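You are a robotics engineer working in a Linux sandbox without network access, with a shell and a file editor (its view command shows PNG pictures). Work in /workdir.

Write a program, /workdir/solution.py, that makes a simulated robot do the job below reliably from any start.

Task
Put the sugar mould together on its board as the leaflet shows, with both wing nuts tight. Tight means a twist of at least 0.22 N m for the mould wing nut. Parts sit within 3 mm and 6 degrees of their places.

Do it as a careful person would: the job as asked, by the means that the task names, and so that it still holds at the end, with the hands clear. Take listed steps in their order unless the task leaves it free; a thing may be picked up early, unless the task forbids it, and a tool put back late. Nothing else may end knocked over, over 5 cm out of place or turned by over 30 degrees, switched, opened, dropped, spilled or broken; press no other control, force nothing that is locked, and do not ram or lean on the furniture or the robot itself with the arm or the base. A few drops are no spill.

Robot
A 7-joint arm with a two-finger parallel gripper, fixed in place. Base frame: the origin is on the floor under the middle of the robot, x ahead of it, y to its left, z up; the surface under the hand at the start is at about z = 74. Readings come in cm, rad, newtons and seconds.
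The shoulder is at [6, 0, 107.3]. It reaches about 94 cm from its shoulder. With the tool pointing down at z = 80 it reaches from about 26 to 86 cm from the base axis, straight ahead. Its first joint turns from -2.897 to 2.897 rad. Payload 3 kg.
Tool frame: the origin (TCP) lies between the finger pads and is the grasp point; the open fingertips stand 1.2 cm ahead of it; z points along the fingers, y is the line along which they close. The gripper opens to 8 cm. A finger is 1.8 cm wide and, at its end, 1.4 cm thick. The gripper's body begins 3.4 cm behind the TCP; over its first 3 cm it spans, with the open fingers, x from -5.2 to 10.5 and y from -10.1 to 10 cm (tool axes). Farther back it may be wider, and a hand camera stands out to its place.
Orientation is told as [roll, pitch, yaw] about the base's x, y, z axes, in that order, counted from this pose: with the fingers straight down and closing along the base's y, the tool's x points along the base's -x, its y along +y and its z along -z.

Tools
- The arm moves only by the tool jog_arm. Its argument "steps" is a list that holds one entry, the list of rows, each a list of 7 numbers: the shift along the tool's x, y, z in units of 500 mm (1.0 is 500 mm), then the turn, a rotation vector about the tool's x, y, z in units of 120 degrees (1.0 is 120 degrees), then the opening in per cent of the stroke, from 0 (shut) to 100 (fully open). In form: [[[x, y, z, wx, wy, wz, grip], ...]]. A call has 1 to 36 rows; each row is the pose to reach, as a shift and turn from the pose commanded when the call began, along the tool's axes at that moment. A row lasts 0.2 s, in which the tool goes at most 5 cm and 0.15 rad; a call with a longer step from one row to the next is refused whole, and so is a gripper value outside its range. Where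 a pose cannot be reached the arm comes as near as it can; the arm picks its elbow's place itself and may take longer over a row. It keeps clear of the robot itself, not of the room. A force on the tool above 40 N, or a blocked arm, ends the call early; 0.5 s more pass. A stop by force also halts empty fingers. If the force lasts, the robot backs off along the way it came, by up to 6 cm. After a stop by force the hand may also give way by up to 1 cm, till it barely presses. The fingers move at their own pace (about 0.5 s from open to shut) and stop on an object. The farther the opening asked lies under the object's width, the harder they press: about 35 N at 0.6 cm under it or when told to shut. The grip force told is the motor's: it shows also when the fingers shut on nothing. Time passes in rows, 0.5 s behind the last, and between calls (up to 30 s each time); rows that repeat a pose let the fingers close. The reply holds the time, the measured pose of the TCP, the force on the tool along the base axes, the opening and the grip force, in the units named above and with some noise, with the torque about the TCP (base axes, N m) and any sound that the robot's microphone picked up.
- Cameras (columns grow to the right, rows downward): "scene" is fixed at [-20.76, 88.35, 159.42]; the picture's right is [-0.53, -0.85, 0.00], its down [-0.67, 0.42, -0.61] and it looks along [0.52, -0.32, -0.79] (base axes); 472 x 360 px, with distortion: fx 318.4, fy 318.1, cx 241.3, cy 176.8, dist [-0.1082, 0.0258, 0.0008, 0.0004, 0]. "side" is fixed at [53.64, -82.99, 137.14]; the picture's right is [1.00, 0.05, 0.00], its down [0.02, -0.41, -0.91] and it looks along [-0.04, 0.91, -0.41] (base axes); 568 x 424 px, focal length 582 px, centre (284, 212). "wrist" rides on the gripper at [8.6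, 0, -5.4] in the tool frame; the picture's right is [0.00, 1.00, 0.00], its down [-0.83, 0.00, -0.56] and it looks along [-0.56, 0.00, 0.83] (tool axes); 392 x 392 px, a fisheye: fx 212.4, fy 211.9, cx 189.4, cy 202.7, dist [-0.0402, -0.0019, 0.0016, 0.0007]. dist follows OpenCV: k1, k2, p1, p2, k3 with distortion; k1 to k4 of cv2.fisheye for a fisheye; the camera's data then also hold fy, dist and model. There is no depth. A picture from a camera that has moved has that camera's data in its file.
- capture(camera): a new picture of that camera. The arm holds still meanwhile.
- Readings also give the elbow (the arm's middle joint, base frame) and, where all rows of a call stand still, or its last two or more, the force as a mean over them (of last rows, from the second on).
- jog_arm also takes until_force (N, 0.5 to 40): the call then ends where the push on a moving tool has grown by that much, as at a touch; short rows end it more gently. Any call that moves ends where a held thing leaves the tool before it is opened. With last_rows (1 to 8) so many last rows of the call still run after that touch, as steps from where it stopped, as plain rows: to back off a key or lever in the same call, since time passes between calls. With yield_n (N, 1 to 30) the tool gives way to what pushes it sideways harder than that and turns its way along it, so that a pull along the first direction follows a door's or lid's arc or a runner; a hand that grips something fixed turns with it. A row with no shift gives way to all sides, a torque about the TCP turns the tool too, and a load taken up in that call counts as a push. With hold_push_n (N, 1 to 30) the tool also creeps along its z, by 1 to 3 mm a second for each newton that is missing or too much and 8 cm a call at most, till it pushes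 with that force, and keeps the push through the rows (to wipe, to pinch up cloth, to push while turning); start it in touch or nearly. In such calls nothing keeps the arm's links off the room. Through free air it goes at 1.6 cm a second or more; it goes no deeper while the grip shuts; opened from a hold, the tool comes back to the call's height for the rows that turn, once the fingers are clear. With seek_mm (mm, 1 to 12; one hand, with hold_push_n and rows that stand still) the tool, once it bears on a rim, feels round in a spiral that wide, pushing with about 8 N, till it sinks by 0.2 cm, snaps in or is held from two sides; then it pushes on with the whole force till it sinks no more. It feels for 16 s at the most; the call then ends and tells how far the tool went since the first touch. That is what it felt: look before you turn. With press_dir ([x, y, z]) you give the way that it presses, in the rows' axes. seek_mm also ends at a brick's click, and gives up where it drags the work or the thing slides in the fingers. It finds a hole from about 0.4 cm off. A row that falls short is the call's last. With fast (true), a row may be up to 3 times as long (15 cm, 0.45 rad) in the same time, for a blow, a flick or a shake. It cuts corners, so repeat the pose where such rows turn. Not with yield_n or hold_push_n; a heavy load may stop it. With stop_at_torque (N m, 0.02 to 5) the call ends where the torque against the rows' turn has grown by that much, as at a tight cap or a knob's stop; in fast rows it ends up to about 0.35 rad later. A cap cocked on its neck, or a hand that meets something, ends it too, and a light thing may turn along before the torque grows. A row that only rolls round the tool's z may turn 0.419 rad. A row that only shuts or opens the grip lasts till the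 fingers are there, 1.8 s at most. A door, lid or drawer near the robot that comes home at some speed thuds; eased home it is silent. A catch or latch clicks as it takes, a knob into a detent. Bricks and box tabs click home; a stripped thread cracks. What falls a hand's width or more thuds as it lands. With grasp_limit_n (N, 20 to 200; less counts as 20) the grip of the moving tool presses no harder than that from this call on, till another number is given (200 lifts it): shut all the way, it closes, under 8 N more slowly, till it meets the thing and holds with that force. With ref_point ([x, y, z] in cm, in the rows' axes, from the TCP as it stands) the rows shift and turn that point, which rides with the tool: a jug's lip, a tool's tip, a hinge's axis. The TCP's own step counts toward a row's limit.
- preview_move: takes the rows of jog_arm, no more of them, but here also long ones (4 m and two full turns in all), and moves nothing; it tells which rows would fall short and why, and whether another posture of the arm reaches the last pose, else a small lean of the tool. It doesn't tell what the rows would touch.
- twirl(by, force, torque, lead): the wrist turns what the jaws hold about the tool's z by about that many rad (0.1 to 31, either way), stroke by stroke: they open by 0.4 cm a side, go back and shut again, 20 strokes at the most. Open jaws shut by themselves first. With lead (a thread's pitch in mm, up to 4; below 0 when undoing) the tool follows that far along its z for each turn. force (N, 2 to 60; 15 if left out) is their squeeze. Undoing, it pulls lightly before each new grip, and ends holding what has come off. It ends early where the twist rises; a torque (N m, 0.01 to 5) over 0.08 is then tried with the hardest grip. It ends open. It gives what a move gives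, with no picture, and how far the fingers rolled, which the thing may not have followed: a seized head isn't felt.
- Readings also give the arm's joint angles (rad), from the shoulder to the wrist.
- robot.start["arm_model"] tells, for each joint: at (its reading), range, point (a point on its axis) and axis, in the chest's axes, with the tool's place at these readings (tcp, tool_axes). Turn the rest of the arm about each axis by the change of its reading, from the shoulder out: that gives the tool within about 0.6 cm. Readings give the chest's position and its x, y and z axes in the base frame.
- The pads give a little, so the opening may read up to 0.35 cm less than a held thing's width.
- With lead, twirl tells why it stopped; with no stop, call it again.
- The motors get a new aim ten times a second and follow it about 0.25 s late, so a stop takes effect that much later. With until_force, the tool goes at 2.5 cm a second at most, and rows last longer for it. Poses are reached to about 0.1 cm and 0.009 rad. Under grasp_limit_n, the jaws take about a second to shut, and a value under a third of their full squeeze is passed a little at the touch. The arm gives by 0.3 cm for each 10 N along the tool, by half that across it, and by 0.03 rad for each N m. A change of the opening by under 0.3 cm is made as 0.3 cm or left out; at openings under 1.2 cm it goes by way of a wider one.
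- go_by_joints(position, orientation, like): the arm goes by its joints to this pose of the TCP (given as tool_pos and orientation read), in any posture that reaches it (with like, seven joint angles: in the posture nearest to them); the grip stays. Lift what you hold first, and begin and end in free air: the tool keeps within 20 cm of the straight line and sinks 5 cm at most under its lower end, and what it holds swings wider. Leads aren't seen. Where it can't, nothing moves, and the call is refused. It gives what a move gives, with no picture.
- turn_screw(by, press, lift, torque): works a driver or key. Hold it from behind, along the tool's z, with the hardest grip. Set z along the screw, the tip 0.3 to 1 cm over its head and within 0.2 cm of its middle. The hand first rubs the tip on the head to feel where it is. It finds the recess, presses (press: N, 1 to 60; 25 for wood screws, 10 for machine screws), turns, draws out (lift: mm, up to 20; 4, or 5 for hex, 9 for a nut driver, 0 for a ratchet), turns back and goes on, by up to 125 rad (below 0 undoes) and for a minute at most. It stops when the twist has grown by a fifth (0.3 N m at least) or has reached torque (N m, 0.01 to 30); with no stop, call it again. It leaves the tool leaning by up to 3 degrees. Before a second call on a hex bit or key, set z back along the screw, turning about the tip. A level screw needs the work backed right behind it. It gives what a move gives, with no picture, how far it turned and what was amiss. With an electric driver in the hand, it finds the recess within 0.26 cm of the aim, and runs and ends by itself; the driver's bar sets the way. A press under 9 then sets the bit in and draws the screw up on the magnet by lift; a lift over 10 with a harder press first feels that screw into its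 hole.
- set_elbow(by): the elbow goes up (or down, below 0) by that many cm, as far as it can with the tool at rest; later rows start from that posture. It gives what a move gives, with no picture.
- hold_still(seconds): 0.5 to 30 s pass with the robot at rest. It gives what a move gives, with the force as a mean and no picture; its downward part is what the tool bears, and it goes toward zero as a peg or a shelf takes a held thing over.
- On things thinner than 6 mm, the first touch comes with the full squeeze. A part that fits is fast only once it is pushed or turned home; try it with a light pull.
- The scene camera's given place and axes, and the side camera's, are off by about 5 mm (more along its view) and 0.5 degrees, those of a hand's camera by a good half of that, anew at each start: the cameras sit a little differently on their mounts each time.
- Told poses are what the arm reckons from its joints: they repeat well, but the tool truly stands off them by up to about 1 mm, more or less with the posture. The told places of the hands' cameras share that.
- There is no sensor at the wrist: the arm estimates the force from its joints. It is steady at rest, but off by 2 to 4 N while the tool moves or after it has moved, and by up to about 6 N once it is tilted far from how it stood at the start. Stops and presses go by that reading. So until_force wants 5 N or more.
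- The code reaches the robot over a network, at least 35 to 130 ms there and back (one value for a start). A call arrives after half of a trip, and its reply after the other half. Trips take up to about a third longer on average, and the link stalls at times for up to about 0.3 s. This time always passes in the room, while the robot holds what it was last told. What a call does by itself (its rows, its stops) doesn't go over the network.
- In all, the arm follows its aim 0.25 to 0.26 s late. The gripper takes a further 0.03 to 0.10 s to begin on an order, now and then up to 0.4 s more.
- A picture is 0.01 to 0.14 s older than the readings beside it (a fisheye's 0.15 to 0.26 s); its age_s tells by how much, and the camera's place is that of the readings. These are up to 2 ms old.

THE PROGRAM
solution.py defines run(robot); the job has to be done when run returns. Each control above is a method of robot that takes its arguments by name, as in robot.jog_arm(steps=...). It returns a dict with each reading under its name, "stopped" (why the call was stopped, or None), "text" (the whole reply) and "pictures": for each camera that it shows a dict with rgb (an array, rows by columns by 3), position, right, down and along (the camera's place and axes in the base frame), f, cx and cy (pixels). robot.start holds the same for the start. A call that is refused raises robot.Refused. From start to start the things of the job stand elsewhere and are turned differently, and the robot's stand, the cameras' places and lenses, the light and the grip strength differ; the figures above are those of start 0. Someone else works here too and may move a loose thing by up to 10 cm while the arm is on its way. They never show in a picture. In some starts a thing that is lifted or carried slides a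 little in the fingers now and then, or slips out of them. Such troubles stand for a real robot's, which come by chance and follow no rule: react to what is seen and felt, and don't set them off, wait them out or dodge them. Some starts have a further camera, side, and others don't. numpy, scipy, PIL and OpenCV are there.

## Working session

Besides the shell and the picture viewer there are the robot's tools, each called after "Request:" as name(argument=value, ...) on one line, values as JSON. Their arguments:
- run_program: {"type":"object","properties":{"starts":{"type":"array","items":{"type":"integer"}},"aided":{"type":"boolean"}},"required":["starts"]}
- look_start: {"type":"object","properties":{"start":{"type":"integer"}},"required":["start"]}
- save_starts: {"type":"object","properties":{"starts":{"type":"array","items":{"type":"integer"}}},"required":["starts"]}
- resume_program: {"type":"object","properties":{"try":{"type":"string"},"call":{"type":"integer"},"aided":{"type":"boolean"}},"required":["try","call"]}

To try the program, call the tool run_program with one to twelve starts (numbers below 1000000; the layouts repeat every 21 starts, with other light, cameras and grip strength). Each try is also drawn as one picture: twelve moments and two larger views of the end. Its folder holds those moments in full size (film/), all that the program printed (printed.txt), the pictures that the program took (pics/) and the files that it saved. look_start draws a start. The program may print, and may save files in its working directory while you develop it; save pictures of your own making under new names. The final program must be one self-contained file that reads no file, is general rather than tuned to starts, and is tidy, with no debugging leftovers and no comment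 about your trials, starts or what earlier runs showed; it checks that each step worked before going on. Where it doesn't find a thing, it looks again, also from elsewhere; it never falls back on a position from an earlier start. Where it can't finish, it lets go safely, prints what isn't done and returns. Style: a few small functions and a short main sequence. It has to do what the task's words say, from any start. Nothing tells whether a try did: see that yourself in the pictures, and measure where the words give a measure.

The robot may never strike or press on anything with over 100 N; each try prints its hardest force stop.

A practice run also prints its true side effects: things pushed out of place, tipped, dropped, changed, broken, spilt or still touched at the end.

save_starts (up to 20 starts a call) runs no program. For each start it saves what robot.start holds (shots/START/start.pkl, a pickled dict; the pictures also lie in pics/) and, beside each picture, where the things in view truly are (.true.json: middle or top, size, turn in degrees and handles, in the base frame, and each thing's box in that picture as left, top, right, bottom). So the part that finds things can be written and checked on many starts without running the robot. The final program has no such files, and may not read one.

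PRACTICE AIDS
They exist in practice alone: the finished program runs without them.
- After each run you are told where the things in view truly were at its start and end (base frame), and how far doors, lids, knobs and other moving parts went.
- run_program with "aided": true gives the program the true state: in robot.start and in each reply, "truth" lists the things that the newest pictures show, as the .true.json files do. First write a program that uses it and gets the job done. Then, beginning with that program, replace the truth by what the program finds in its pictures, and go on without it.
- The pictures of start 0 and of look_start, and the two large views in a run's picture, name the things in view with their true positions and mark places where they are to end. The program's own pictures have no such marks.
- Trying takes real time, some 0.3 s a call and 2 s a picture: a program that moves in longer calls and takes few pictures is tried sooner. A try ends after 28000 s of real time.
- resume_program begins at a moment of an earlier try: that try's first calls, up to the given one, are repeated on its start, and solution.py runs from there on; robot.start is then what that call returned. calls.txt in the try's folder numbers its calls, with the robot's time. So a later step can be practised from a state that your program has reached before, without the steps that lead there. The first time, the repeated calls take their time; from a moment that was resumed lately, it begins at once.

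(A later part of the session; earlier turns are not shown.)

View /workdir/v/m_side_0.jpg

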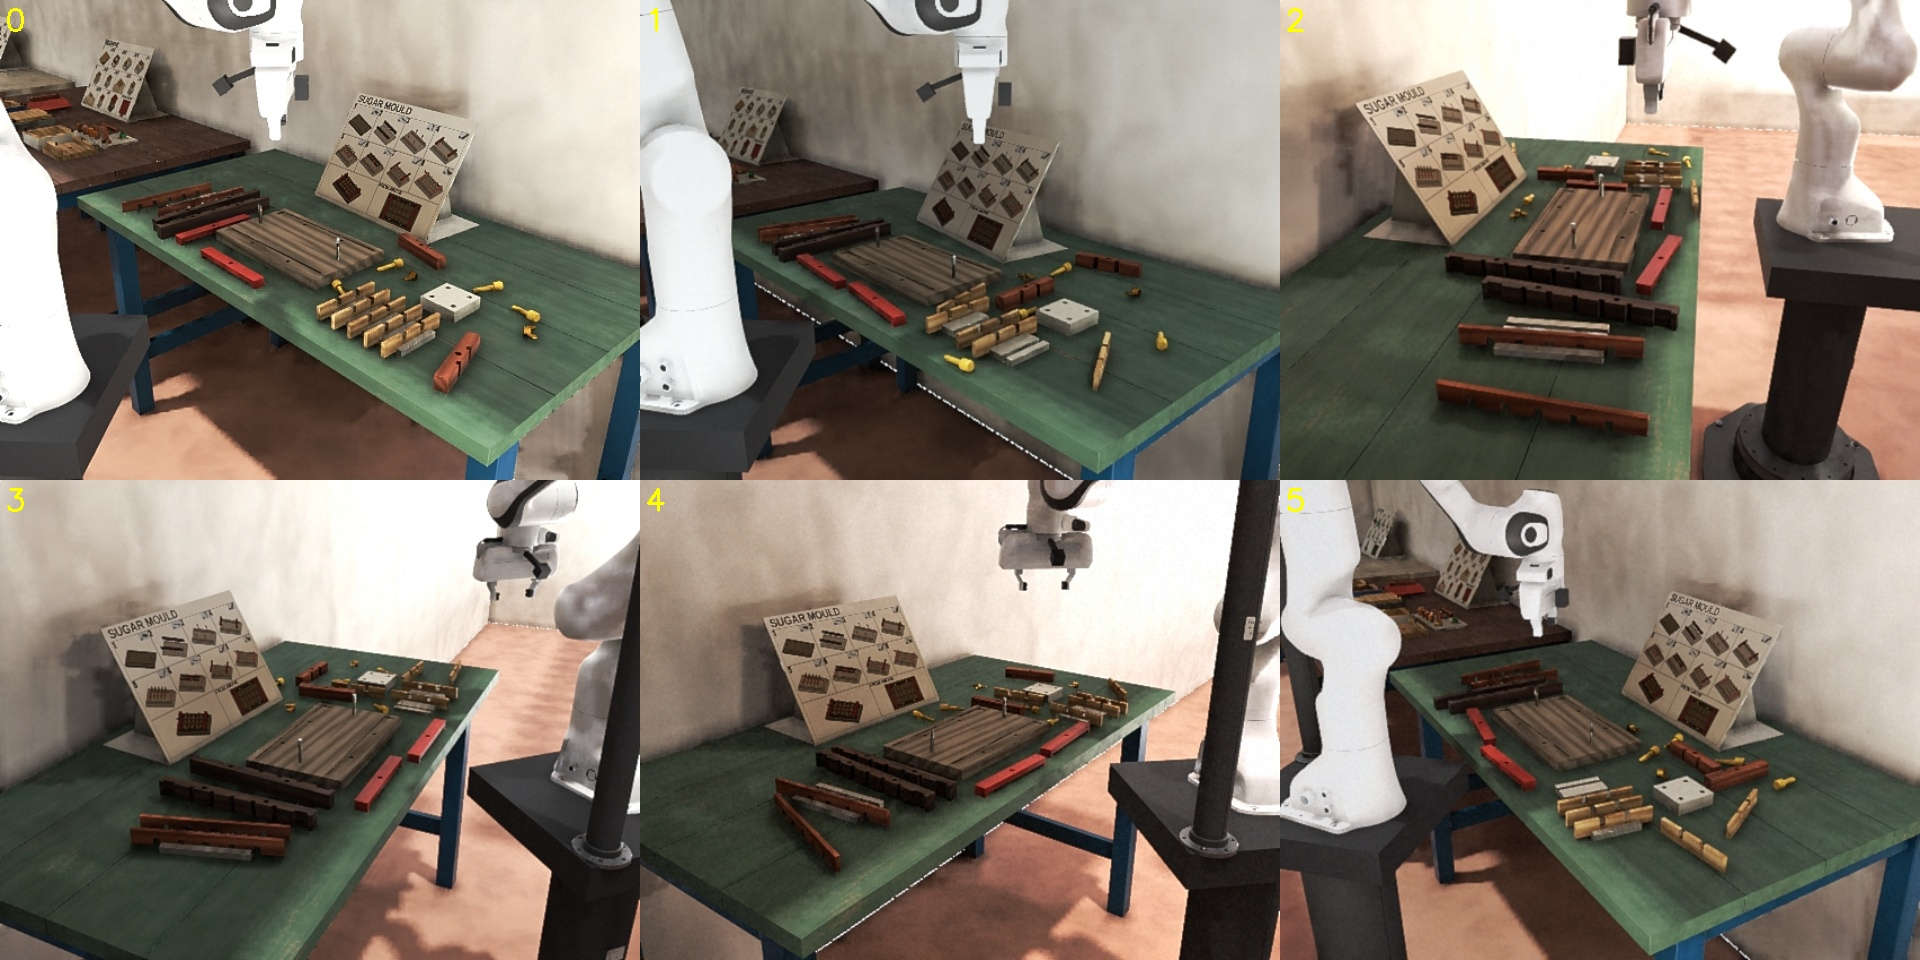

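View /workdir/v/m_side_6.jpg

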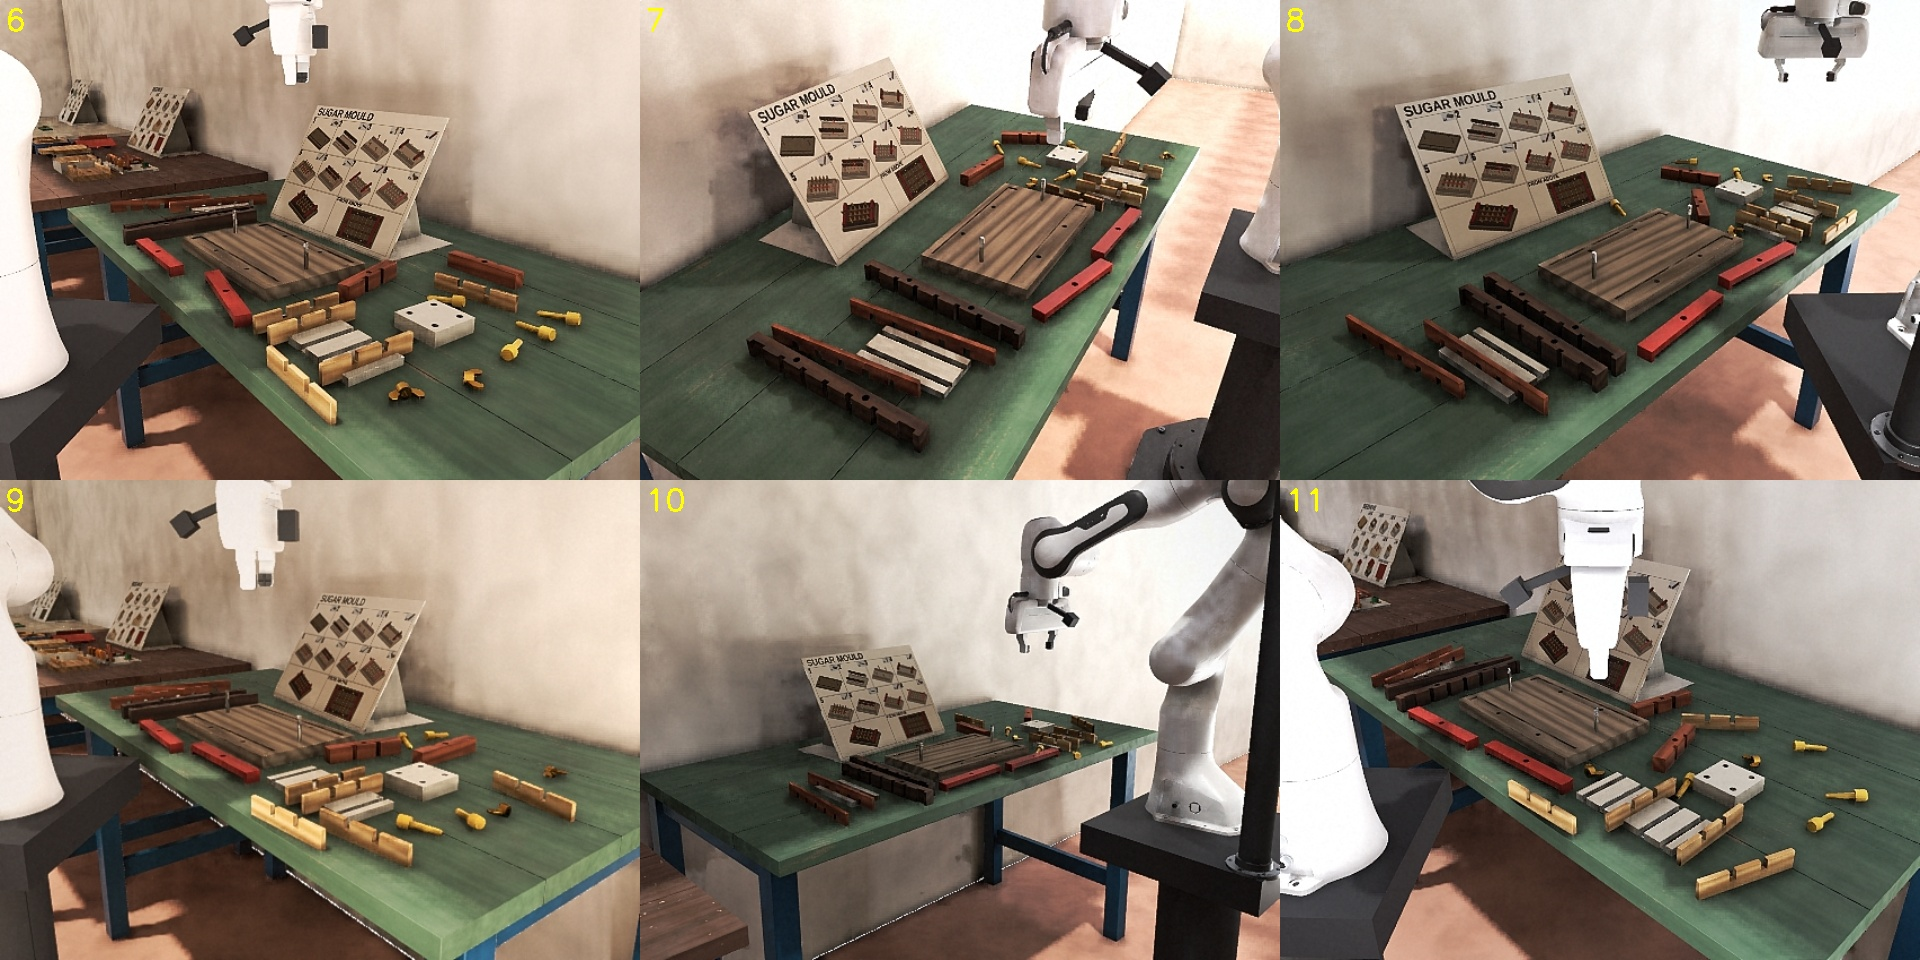

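View /workdir/v/m_side_12.jpg

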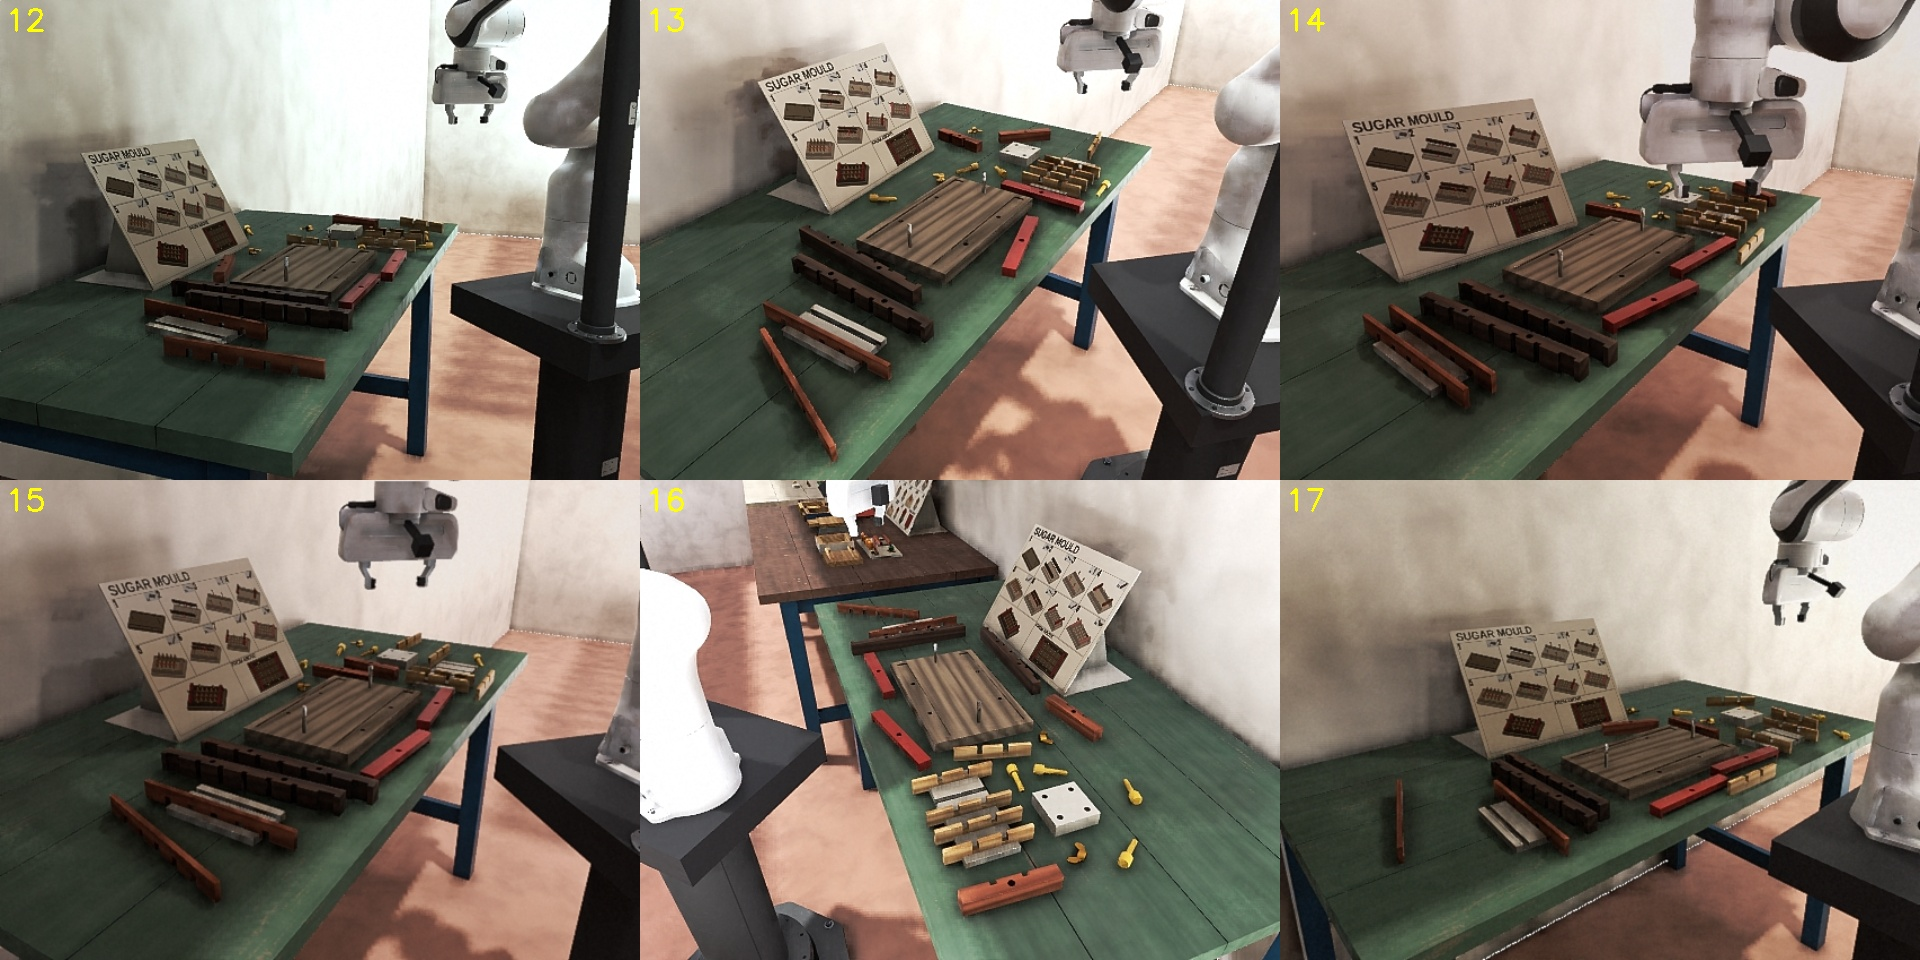

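```bash
cd /workdir; python3 - <<'E'
import pickle,json
import numpy as np
for s in range(20):
    T={}
    for c in ['scene','wrist','side']:
        for t in json.load(open(f'shots/{s}/pics/000_{c}.true.json'))['things']:
            T[(t['name'],tuple(t['centre']))]=t
    print(s,len(T), 'maxr %.0f'%max(np.hypot(k[1][0]-6,k[1][1]) for k in T),'minr %.0f'%min(np.hypot(k[1][0]-6,k[1][1]) for k in T), sorted(set((t['name'][-4:],t['tilt'],t['foot_top_z'][0]) for t in T.values())))
    ks=set(k for t in T.values() for k in t)
print(ks)
E
```

```text
0 16 maxr 83 minr 47 [(' bar', 0, 74.0), (' peg', 84, 73.3), ('comb', 0, 74.0), ('comb', 0, 74.4), ('lock', 0, 74.0), ('rail', 0, 74.0), ('slat', 0, 74.4)]
1 16 maxr 85 minr 35 [(' bar', 0, 74.0), (' peg', 84, 73.3), ('comb', 0, 74.4), ('lock', 0, 74.0), ('rail', 0, 74.0), ('slat', 0, 74.0), ('slat', 0, 74.4)]
2 16 maxr 83 minr 26 [(' bar', 0, 74.0), (' peg', 84, 73.3), ('comb', 0, 74.0), ('comb', 0, 74.4), ('lock', 0, 74.0), ('rail', 0, 74.0), ('slat', 0, 74.0), ('slat', 0, 74.4)]
3 16 maxr 79 minr 34 [(' bar', 0, 74.0), (' peg', 84, 73.3), ('comb', 0, 74.4), ('lock', 0, 74.0), ('rail', 0, 74.0), ('slat', 0, 74.0), ('slat', 0, 74.4)]
4 16 maxr 82 minr 36 [(' bar', 0, 74.0), (' peg', 84, 73.3), ('comb', 0, 74.0), ('comb', 0, 74.4), ('lock', 0, 74.0), ('rail', 0, 74.0), ('slat', 0, 74.0), ('slat', 0, 74.4)]
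5 16 maxr 80 minr 28 [(' bar', 0, 74.0), (' peg', 83, 73.5), (' peg', 84, 73.3), ('comb', 0, 74.0), ('comb', 0, 74.4), ('lock', 0, 74.0), ('rail', 0, 74.0), ('slat', 0, 74.0), ('slat', 0, 74.4)]
6 16 maxr 82 minr 32 [(' bar', 0, 74.0), (' peg', 84, 73.3), ('comb', 0, 74.0), ('comb', 0, 74.4), ('lock', 0, 74.0), ('rail', 0, 74.0), ('slat', 0, 74.0), ('slat', 0, 74.4)]
7 16 maxr 86 minr 30 [(' bar', 0, 74.0), (' peg', 84, 73.3), ('comb', 0, 74.0), ('lock', 0, 74.0), ('rail', 0, 74.0), ('slat', 0, 74.0), ('slat', 0, 74.4)]
8 16 maxr 82 minr 31 [(' bar', 0, 74.0), (' peg', 84, 73.3), ('comb', 0, 74.0), ('comb', 0, 74.4), ('lock', 0, 74.0), ('rail', 0, 74.0), ('slat', 0, 74.0), ('slat', 0, 74.4)]
9 16 maxr 76 minr 33 [(' bar', 0, 74.0), (' peg', 84, 73.3), ('comb', 0, 74.0), ('comb', 0, 74.4), ('lock', 0, 74.0), ('rail', 0, 74.0), ('slat', 0, 74.0), ('slat', 0, 74.4)]
10 16 maxr 89 minr 43 [(' bar', 0, 74.0), (' peg', 84, 73.3), ('comb', 0, 74.0), ('comb', 0, 74.4), ('lock', 0, 74.0), ('rail', 0, 74.0), ('slat', 0, 74.0), ('slat', 0, 74.4)]
11 16 maxr 79 minr 29 [(' bar', 0, 74.0), (' peg', 84, 73.3), ('comb', 0, 74.4), ('lock', 0, 74.0), ('rail', 0, 74.0), ('slat', 0, 74.0), ('slat', 0, 74.4)]
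12 16 maxr 85 minr 36 [(' bar', 0, 74.0), (' peg', 84, 73.3), ('comb', 0, 74.0), ('comb', 0, 74.4), ('lock', 0, 74.0), ('rail', 0, 74.0), ('slat', 0, 74.0), ('slat', 0, 74.4)]
13 16 maxr 80 minr 38 [(' bar', 0, 74.0), (' peg', 84, 73.3), ('comb', 0, 74.0), ('comb', 0, 74.4), ('lock', 0, 74.0), ('rail', 0, 74.0), ('slat', 0, 74.0), ('slat', 0, 74.4)]
14 16 maxr 80 minr 32 [(' bar', 0, 74.0), (' peg', 84, 73.3), ('comb', 0, 74.4), ('lock', 0, 74.0), ('rail', 0, 74.0), ('slat', 0, 74.0), ('slat', 0, 74.4)]
15 16 maxr 79 minr 37 [(' bar', 0, 74.0), (' peg', 84, 73.3), ('comb', 0, 74.0), ('comb', 0, 74.4), ('lock', 0, 74.0), ('rail', 0, 74.0), ('slat', 0, 74.0), ('slat', 0, 74.4)]
16 16 maxr 78 minr 36 [(' bar', 0, 74.0), (' peg', 84, 73.3), ('comb', 0, 74.0), ('comb', 0, 74.4), ('lock', 0, 74.0), ('rail', 0, 74.0), ('slat', 0, 74.0), ('slat', 0, 74.4)]
17 16 maxr 84 minr 25 [(' bar', 0, 74.0), (' peg', 84, 73.3), ('comb', 0, 74.0), ('comb', 0, 74.4), ('lock', 0, 74.0), ('rail', 0, 74.0), ('slat', 0, 74.0), ('slat', 0, 74.4)]
18 16 maxr 89 minr 36 [(' bar', 0, 74.0), (' peg', 84, 73.3), ('comb', 0, 74.0), ('comb', 0, 74.4), ('lock', 0, 74.0), ('rail', 0, 74.0), ('slat', 0, 74.0), ('slat', 0, 74.4)]
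19 16 maxr 82 minr 28 [(' bar', 0, 74.0), (' peg', 84, 73.3), ('comb', 0, 74.0), ('comb', 0, 74.4), ('lock', 0, 74.0), ('rail', 0, 74.0), ('slat', 0, 74.0), ('slat', 0, 74.4)]
{'name', 'foot_top_z', 'yaw', 'size', 'tilt', 'centre', 'box'}
```

```bash
mkdir -p /workdir/src && cd /workdir && cat > src/geo.py <<'E'
import numpy as np, cv2
from scipy.spatial.transform import Rotation as Rot
R_DOWN = np.diag([-1.0, 1.0, -1.0])
def project(pic, pts):
    pts=np.asarray(pts,float)
    d = pts - np.asarray(pic['position'])
    x, y, z = d @ np.asarray(pic['right']), d @ np.asarray(pic['down']), d @ np.asarray(pic['along'])
    k = pic.get('dist')
    if pic.get('model') == 'fisheye':
        r = np.hypot(x, y) + 1e-12
        t = np.arctan2(r, z); t2=t*t
        s = t * (1 + t2*(k[0] + t2*(k[1] + t2*(k[2] + t2*k[3])))) / r
        u, v = x * s, y * s
    else:
        z=np.maximum(z,1e-3)
        u, v = x / z, y / z
        if k is not None:
            r2 = np.minimum(u*u+v*v,2.0)
            s = 1 + r2*(k[0] + r2*(k[1] + r2*k[4]))
            u, v = u*s + 2*k[2]*u*v + k[3]*(r2+2*u*u), v*s + k[2]*(r2+2*v*v) + 2*k[3]*u*v
    return np.stack([pic['cx'] + pic['f']*u, pic['cy'] + pic.get('fy',pic['f'])*v], -1)
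def rays(pic, px):
    px=np.asarray(px,float)
    u=(px[...,0]-pic['cx'])/pic['f']; v=(px[...,1]-pic['cy'])/pic.get('fy',pic['f'])
    k=pic.get('dist')
    if pic.get('model')=='fisheye':
        r=np.hypot(u,v)+1e-12; t=r.copy()
        for _ in range(8):
            t2=t*t; t=r/(1 + t2*(k[0] + t2*(k[1] + t2*(k[2] + t2*k[3]))))
        x,y,z=np.sin(t)*u/r,np.sin(t)*v/r,np.cos(t)
    else:
        x,y=u.copy(),v.copy()
        if k is not None:
            for _ in range(10):
                r2=x*x+y*y; s=1 + r2*(k[0] + r2*(k[1] + r2*k[4]))
                x,y=(u-2*k[2]*x*y-k[3]*(r2+2*x*x))/s,(v-k[2]*(r2+2*y*y)-2*k[3]*x*y)/s
        z=np.ones_like(x)
    d=x[...,None]*np.asarray(pic['right'])+y[...,None]*np.asarray(pic['down'])+z[...,None]*np.asarray(pic['along'])
    return d/np.linalg.norm(d,axis=-1,keepdims=True)
def onplane(pic,px,z):
    d=rays(pic,px); p=np.asarray(pic['position'])
    return p+d*((z-p[2])/d[...,2])[...,None]
def ortho(pic,c,yaw,w,h,z,res=0.1):
    a=(np.arange(int(w/res))+.5)*res-w/2; b=h/2-(np.arange(int(h/res))+.5)*res
    A,B=np.meshgrid(a,b); cs,sn=np.cos(yaw),np.sin(yaw)
    P=np.stack([c[0]+cs*A-sn*B,c[1]+sn*A+cs*B,np.full_like(A,z)],-1)
    uv=project(pic,P).astype(np.float32)
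    return cv2.remap(pic['rgb'],uv[...,0],uv[...,1],cv2.INTER_CUBIC)
def triang(pairs):
    A=np.zeros((3,3));b=np.zeros(3)
    for pic,px in pairs:
        d=rays(pic,np.array(px,float)); M=np.eye(3)-np.outer(d,d); A+=M; b+=M@np.asarray(pic['position'])
    return np.linalg.solve(A,b)
E
python3 - <<'E'
import sys; sys.path.insert(0,'src')
from geo import *
import pickle
P=pickle.load(open('shots/0/start.pkl','rb'))['pictures']
S=lambda x,y:(90+(x+.5)/3-.5,60+(y+.5)/3-.5); C=lambda x,y:(50+(x+.5)/4-.5,40+(y+.5)/4-.5)
for n,a,b in [('stud1 top',(630,450),(777,318)),('stud1 foot',(630,508),(776,360)),('stud2 top',(422,360),(698,546)),('stud2 foot',(424,411),(702,587)),('leaf TL',(684,65),(75,372)),('leaf TR',(1005,145),(375,52)),('leaf BL',(568,333),(355,640)),('leaf BR',(868,462),(563,305)),('h1',(497,511),(844,433)),('h2',(402,463),(814,540))]:
    print(n,triang([(P['side'],S(*a)),(P['scene'],C(*b))]).round(1))
E
```

```text
stud1 top [51.2 42.4 81.7]
stud1 foot [51.3 42.5 76.5]
stud2 top [32.4 61.3 81.7]
stud2 foot [32.3 61.4 76.7]
leaf TL [ 55.1  96.4 100.7]
leaf TR [ 82.1  64.7 100.4]
leaf BL [43.7 87.1 74.9]
leaf BR [71.1 55.3 74.9]
h1 [40.6 42.1 76.2]
h2 [31.8 51.  76.3]
```

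```bash
cd /workdir && cat > src/arm0.py <<'E'
import pickle
def rot_of(rpy):
    return Rot.from_euler('xyz', rpy).as_matrix() @ R_DOWN
def down(yaw, pitch=0.0):
    "tool's -x points along yaw; pitch>0 tips the fingers toward -x (ahead)"
    return Rot.from_euler('z', yaw).as_matrix() @ Rot.from_euler('y', -pitch).as_matrix() @ R_DOWN
CAM=np.array([8.6,0,-5.4])
class Arm:
    def __init__(s, robot):
        s.r=robot; s.last=robot.start; s.sync(); s.g=min(100,s.last['gripper_width']/8*100); s.pics=[]
    def sync(s):
        s.p=np.array(s.last['tool_pos'],float); s.R=rot_of(s.last['orientation'])
    def rows(s,p,R,g,step=4.5,turn=0.14,p0=None,R0=None):
        p0=s.p if p0 is None else p0; R0=s.R if R0 is None else R0
        w=Rot.from_matrix(R0.T@R).as_rotvec()
        n=max(1,int(np.ceil(max(np.linalg.norm(p-p0)/step,np.linalg.norm(w)/turn))))
        return [(p0+(p-p0)*i/n,R0@Rot.from_rotvec(w*i/n).as_matrix(),g) for i in range(1,n+1)]
    def run(s,poses,**kw):
        for i in range(0,len(poses),36):
            ch=poses[i:i+36]
            rows=[[*(s.R.T@(p-s.p)/50),*(Rot.from_matrix(s.R.T@R).as_rotvec()/np.radians(120)),g] for p,R,g in ch]
            s.last=s.r.jog_arm(steps=[[[float(x) for x in r] for r in rows]],**kw)
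            s.p,s.R,s.g=ch[-1]
            if s.last['stopped']:
                print('STOP',s.last['stopped']); s.sync(); break
        return s.last
    def go(s,p=None,R=None,g=None,step=4.5,hold=0,**kw):
        p=s.p if p is None else np.array(p,float); R=s.R if R is None else R; g=s.g if g is None else g
        return s.run(s.rows(p,R,g,step)+[(p,R,g)]*hold,**kw)
    def snap(s,name='',cam='wrist'):
        r=s.r.capture(camera=cam); pic=r['pictures'][cam]; pic['name']=name
        pic['tool_pos']=s.last['tool_pos']; pic['orientation']=s.last['orientation']
        s.pics.append(pic); return pic
    def save(s): pickle.dump(s.pics,open('pics.pkl','wb'))
E
cat > src/x1.py <<'E'
def run(robot):
    a=Arm(robot)
    yaw=np.radians(40.5)
    TL,TR,BL,BR=map(np.array,([55.1,96.4,100.7],[82.1,64.7,100.4],[43.7,87.1,74.9],[71.1,55.3,74.9]))
    n=np.cross(BR-BL,TL-BL); n/=np.linalg.norm(n)
    R=down(yaw,np.radians(26))
    r=a.go([45,50,105],R); print(r['text']); print({k:v for k,v in r.items() if k not in('pictures','text')}, list(r.get('pictures',{})))
    for u,v,d in [(.5,.55,26),(.2,.8,15),(.4,.8,15),(.6,.8,15),(.8,.8,15),(.8,.55,15),(.6,.55,15),(.4,.55,15),(.2,.55,15),(.28,.36,17),(.72,.36,17)]:
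        c=BL+(BR-BL)*u+(TL-BL)*v+n*d
        r=a.go(c-R@CAM,R); print(np.round(a.p,2),r['tool_pos'],r['orientation'],r['time_s'])
        a.snap('leaf')
    a.go([45,50,105],R)
    B=np.array([41.8,51.9,76.4]); yb=np.radians(45)
    ex=np.array([np.cos(yb-np.pi/2),np.sin(yb-np.pi/2),0]); ey=np.array([np.cos(yb),np.sin(yb),0])
    R=down(yb,np.radians(-20))
    def look(c,h,R):
        c=np.array(c,float); al=R@np.array([-.56,0,.83])
        r=a.go(c+al*(h/al[2])-R@CAM,R); print(np.round(a.p,2),r['tool_pos'],r['orientation'],r['time_s']); a.snap('b')
    look(B,24,R)
    for u in(-11,0,11):
        for v in(-6,6): look(B+ex*u+ey*v,16,R)
    a.save()
E
cat > mk.sh <<'E'
#!/bin/bash
cat src/geo.py src/arm0.py "$@" > solution.py
E
chmod +x mk.sh; ./mk.sh src/x1.py
```

```text
(no output)
```

Request:
run_program(starts=[0])

```text
start 0: the program ran to its end; ended at 32 s after 38 calls; force stops 0; side effects: none; picture: runs/003_start0/film.png
truly, at the start (base frame, cm): side rail middle [20.7, 67.2, 75.6], turned 42.0 degrees; end block middle [69.8, 49.8, 75.4], turned 30.0 degrees; long comb middle [5.1, 80.8, 75.4], turned -140.0 degrees; red clamp bar middle [21.5, 60.5, 75.0], turned -45.0 degrees; side rail middle [18.0, 71.8, 75.6], turned 45.0 degrees; end block middle [71.8, 7.6, 75.4], turned -29.0 degrees; long comb middle [15.4, 76.3, 75.8], turned 43.0 degrees; red clamp bar middle [29.0, 40.5, 75.0], turned 44.0 degrees; cross slat middle [53.5, 26.0, 75.8], turned -45.0 degrees; cross slat middle [56.4, 23.1, 75.8], turned -45.0 degrees; cross slat middle [59.2, 20.3, 75.8], turned -45.0 degrees; cross slat middle [62.0, 17.5, 75.8], turned -45.0 degrees; cross slat middle [64.8, 14.6, 75.8], turned -45.0 degrees; yellow locking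 peg middle [52.4, 31.5, 74.7], turned -159.0 degrees; yellow locking peg middle [62.5, 43.0, 74.7], turned 118.0 degrees; yellow locking peg middle [81.5, 34.1, 74.7], turned 105.0 degrees
truly, at the end (base frame, cm): side rail middle [20.7, 67.2, 75.6], turned 42.0 degrees; end block middle [69.8, 49.8, 75.4], turned 30.0 degrees; long comb middle [5.1, 80.8, 75.4], turned -140.0 degrees; red clamp bar middle [21.5, 60.5, 75.0], turned -45.0 degrees; side rail middle [18.0, 71.8, 75.6], turned 45.0 degrees; end block middle [71.8, 7.6, 75.4], turned -29.0 degrees; long comb middle [15.4, 76.3, 75.8], turned 43.0 degrees; red clamp bar middle [29.0, 40.5, 75.0], turned 44.0 degrees; cross slat middle [53.5, 26.0, 75.8], turned -45.0 degrees; cross slat middle [56.4, 23.1, 75.8], turned -45.0 degrees; cross slat middle [59.2, 20.3, 75.8], turned -45.0 degrees; cross slat middle [62.0, 17.5, 75.8], turned -45.0 degrees; cross slat middle [64.8, 14.6, 75.8], turned -45.0 degrees; yellow locking peg middle [52.4, 31.5, 74.7], turned -159.0 degrees; yellow locking peg middle [62.5, 43.0, 74.7], turned 118.0 degrees; yellow locking peg middle [81.5, 34.1, 74.7], turned 105.0 degrees
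time_s: 1.8
tool_pos: [45.0, 50.01, 105.02]
orientation: [-0.005, -0.451, 0.711]
contact_force: [1.0, 1.4, 1.9]
moment: [-0.56, 0.15, 0.0]
gripper_width: 7.99
finger_force: 0.1
joint angles: [0.75, 0.112, 0.162, 2.138, -0.244, 0.463, 0.394]
elbow: [13.59, 8.88, 137.79]
joints allow a turn about the tool's z of: [1.745, -4.014]
chest position: [0.01, -0.01, 107.3]
chest axes: [[1.0, 0.0, 0.0001], [0.0, 1.0, 0.0], [-0.0001, 0.0, 1.0]]
{'stopped': None, 'time_s': 1.8, 'tool_pos': [45.0, 50.01, 105.02], 'orientation': [-0.005, -0.451, 0.711], 'contact_force': [1.0, 1.4, 1.9], 'moment': [-0.56, 0.15, 0.0], 'gripper_width': 7.99, 'finger_force': 0.1, 'joint angles': [0.75, 0.112, 0.162, 2.138, -0.244, 0.463, 0.394], 'elbow': [13.59, 8.88, 137.79], "joints allow a turn about the tool's z of": [1.745, -4.014], 'chest position': [0.01, -0.01, 107.3], 'chest axes': [[1.0, 0.0, 0.0001], [0.0, 1.0, 0.0], [-0.0001, 0.0, 1.0]]} []
[ 54.24  68.13 100.88] [54.23, 68.1, 100.77] [-0.001, -0.449, 0.708] 3.5
[ 56.11  86.23 101.88] [54.79, 73.28, 101.05] [0.002, -0.452, 0.705] 4.8
[ 61.59  79.87 101.88] [60.19, 67.06, 101.04] [0.002, -0.452, 0.703] 6.8
[ 67.07  73.51 101.88] [65.72, 60.63, 101.07] [0.002, -0.452, 0.703] 8.1
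[ 72.55  67.15 101.88] [71.18, 54.28, 101.09] [0.002, -0.452, 0.703] 9.3
[69.7  64.83 95.43] [68.43, 51.88, 94.67] [0.002, -0.452, 0.703] 11.1
[64.22 71.19 95.43] [62.92, 58.18, 94.78] [0.002, -0.454, 0.703] 12.9
[58.74 77.55 95.43] [57.55, 64.44, 94.81] [-0.002, -0.452, 0.702] 14.0
[53.26 83.91 95.43] [51.95, 70.86, 94.71] [-0.002, -0.45, 0.704] 15.0
[51.97 78.46 91.52] [50.6, 65.63, 90.73] [0.002, -0.452, 0.703] 16.9
[64.02 64.47 91.52] [62.71, 51.56, 90.75] [0.002, -0.452, 0.703] 18.6
[41.97 52.07 92.38] [40.68, 39.16, 91.62] [-0.004, 0.346, 0.784] 23.4
[31.37 57.02 84.38] [30.07, 44.08, 83.64] [0.0, 0.35, 0.782] 24.9
[39.85 65.51 84.38] [38.59, 52.62, 83.59] [0.002, 0.355, 0.786] 26.1
[39.14 49.24 84.38] [37.81, 36.26, 83.6] [0.003, 0.349, 0.784] 27.7
[47.63 57.73 84.38] [46.38, 44.76, 83.61] [0.002, 0.352, 0.784] 29.1
[46.92 41.47 84.38] [45.63, 28.52, 83.64] [0.005, 0.348, 0.786] 30.6
[55.41 49.95 84.38] [54.09, 37.03, 83.63] [0.003, 0.352, 0.785] 31.8
```

```bash
cd /workdir && ls runs/003_start0 runs/003_start0/pics | head -40; head -12 runs/003_start0/calls.txt | cut -c1-300; python3 - <<'E'
import sys; sys.path.insert(0,'src')
from geo import *
import pickle,glob
P=pickle.load(open(glob.glob('runs/003_start0/**/pics.pkl',recursive=True)[0],'rb'))
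ims=[cv2.resize(P[i]['rgb'][...,::-1],None,fx=2.4,fy=2.4,interpolation=cv2.INTER_CUBIC) for i in (0,7)]
cv2.imwrite('v/a.jpg',np.hstack(ims))
E
```

```text
runs/003_start0:
calls.txt
film
film.png
pics
pics.pkl
printed.txt
solution.py

runs/003_start0/pics:
000_scene.json
000_scene.png
000_side.json
000_side.png
000_wrist.json
000_wrist.png
003_wrist.json
003_wrist.png
005_wrist.json
005_wrist.png
008_wrist.json
008_wrist.png
010_wrist.json
010_wrist.png
012_wrist.json
012_wrist.png
014_wrist.json
014_wrist.png
017_wrist.json
017_wrist.png
019_wrist.json
019_wrist.png
021_wrist.json
021_wrist.png
023_wrist.json
023_wrist.png
026_wrist.json
026_wrist.png
029_wrist.json
029_wrist.png
1 1.8 s jog_arm
2 3.5 s jog_arm
3 3.6 s capture
4 4.8 s jog_arm
5 4.8 s capture
6 6.8 s jog_arm
7 6.9 s capture
8 8.1 s jog_arm
9 8.1 s capture
10 9.3 s jog_arm
11 9.3 s capture
12 11.1 s jog_arm
```

View /workdir/v/a.jpg

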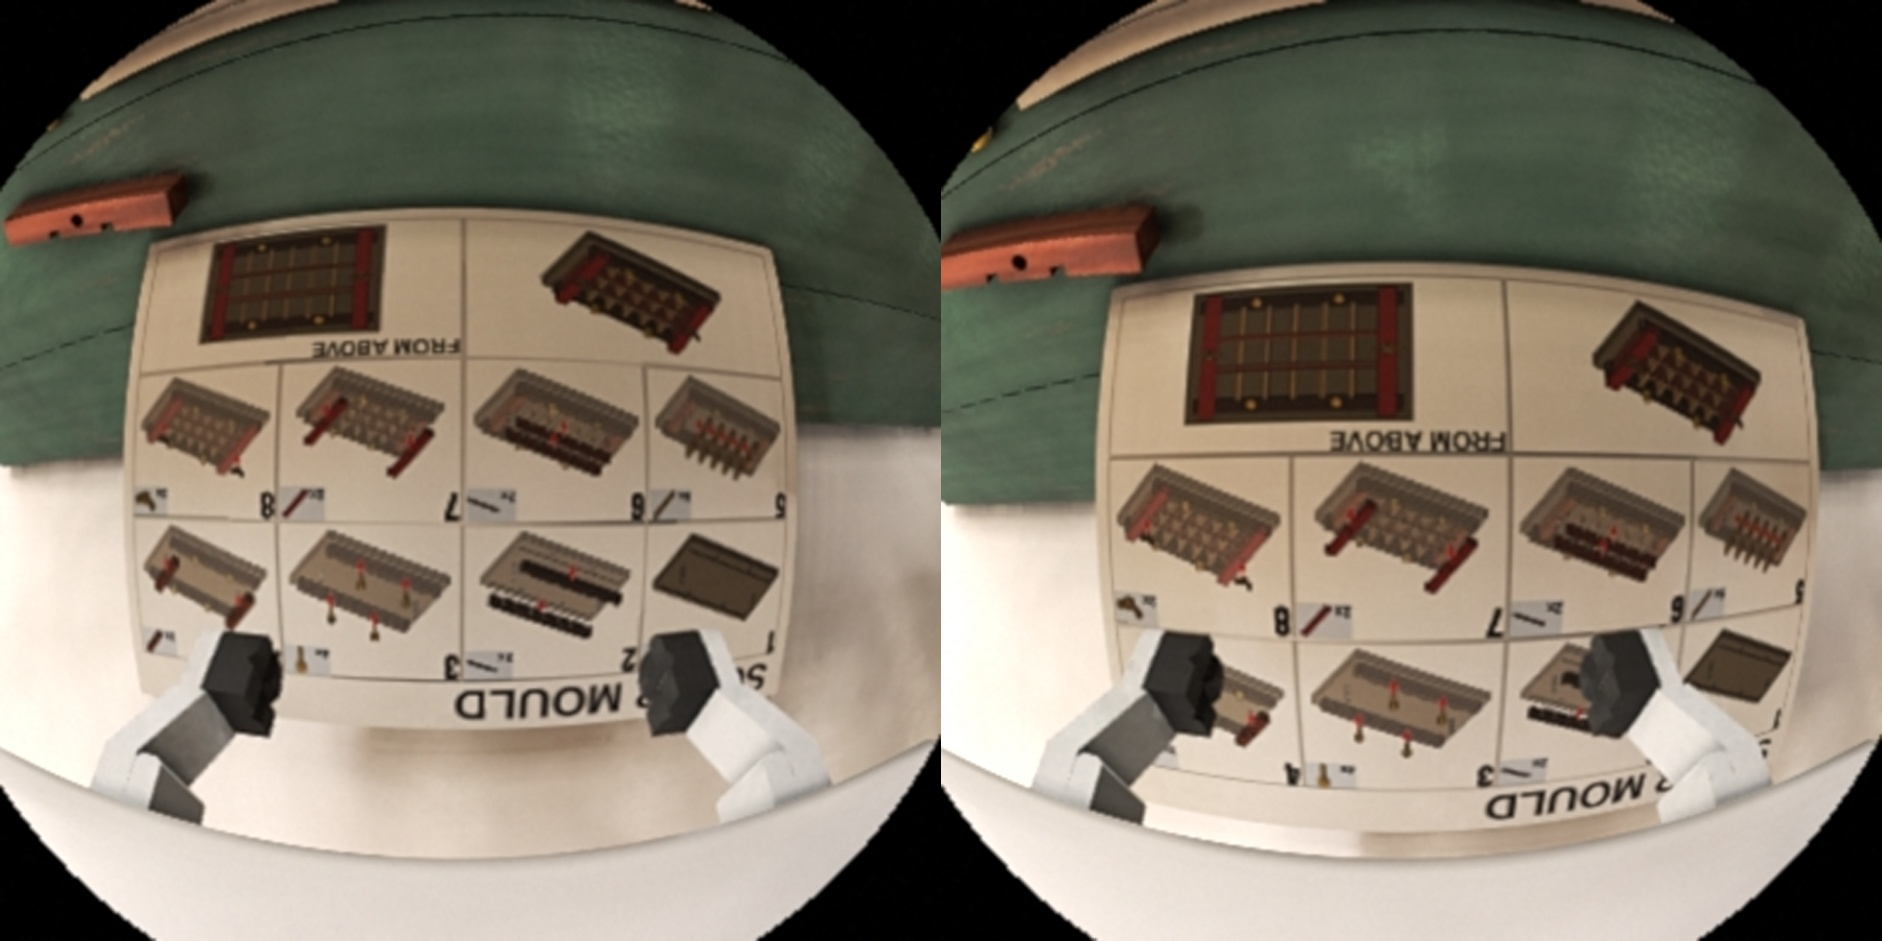

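```bash
cd /workdir; python3 - <<'E'
import cv2,numpy as np
for cam in ['scene','wrist']:
    ims=[]
    for s in range(0,20):
        im=cv2.imread(f'shots/{s}/pics/000_{cam}.png')
        im=cv2.resize(im,(380,290),interpolation=cv2.INTER_AREA) if cam!='wrist' else cv2.resize(im[:330],(380,320),interpolation=cv2.INTER_AREA)
        cv2.putText(im,str(s),(5,30),0,1,(0,255,255),2); ims.append(im)
    cv2.imwrite(f'v/m_{cam}.jpg',np.vstack([np.hstack(ims[i:i+5]) for i in range(0,20,5)]))
E
```

```text
(no output)
```

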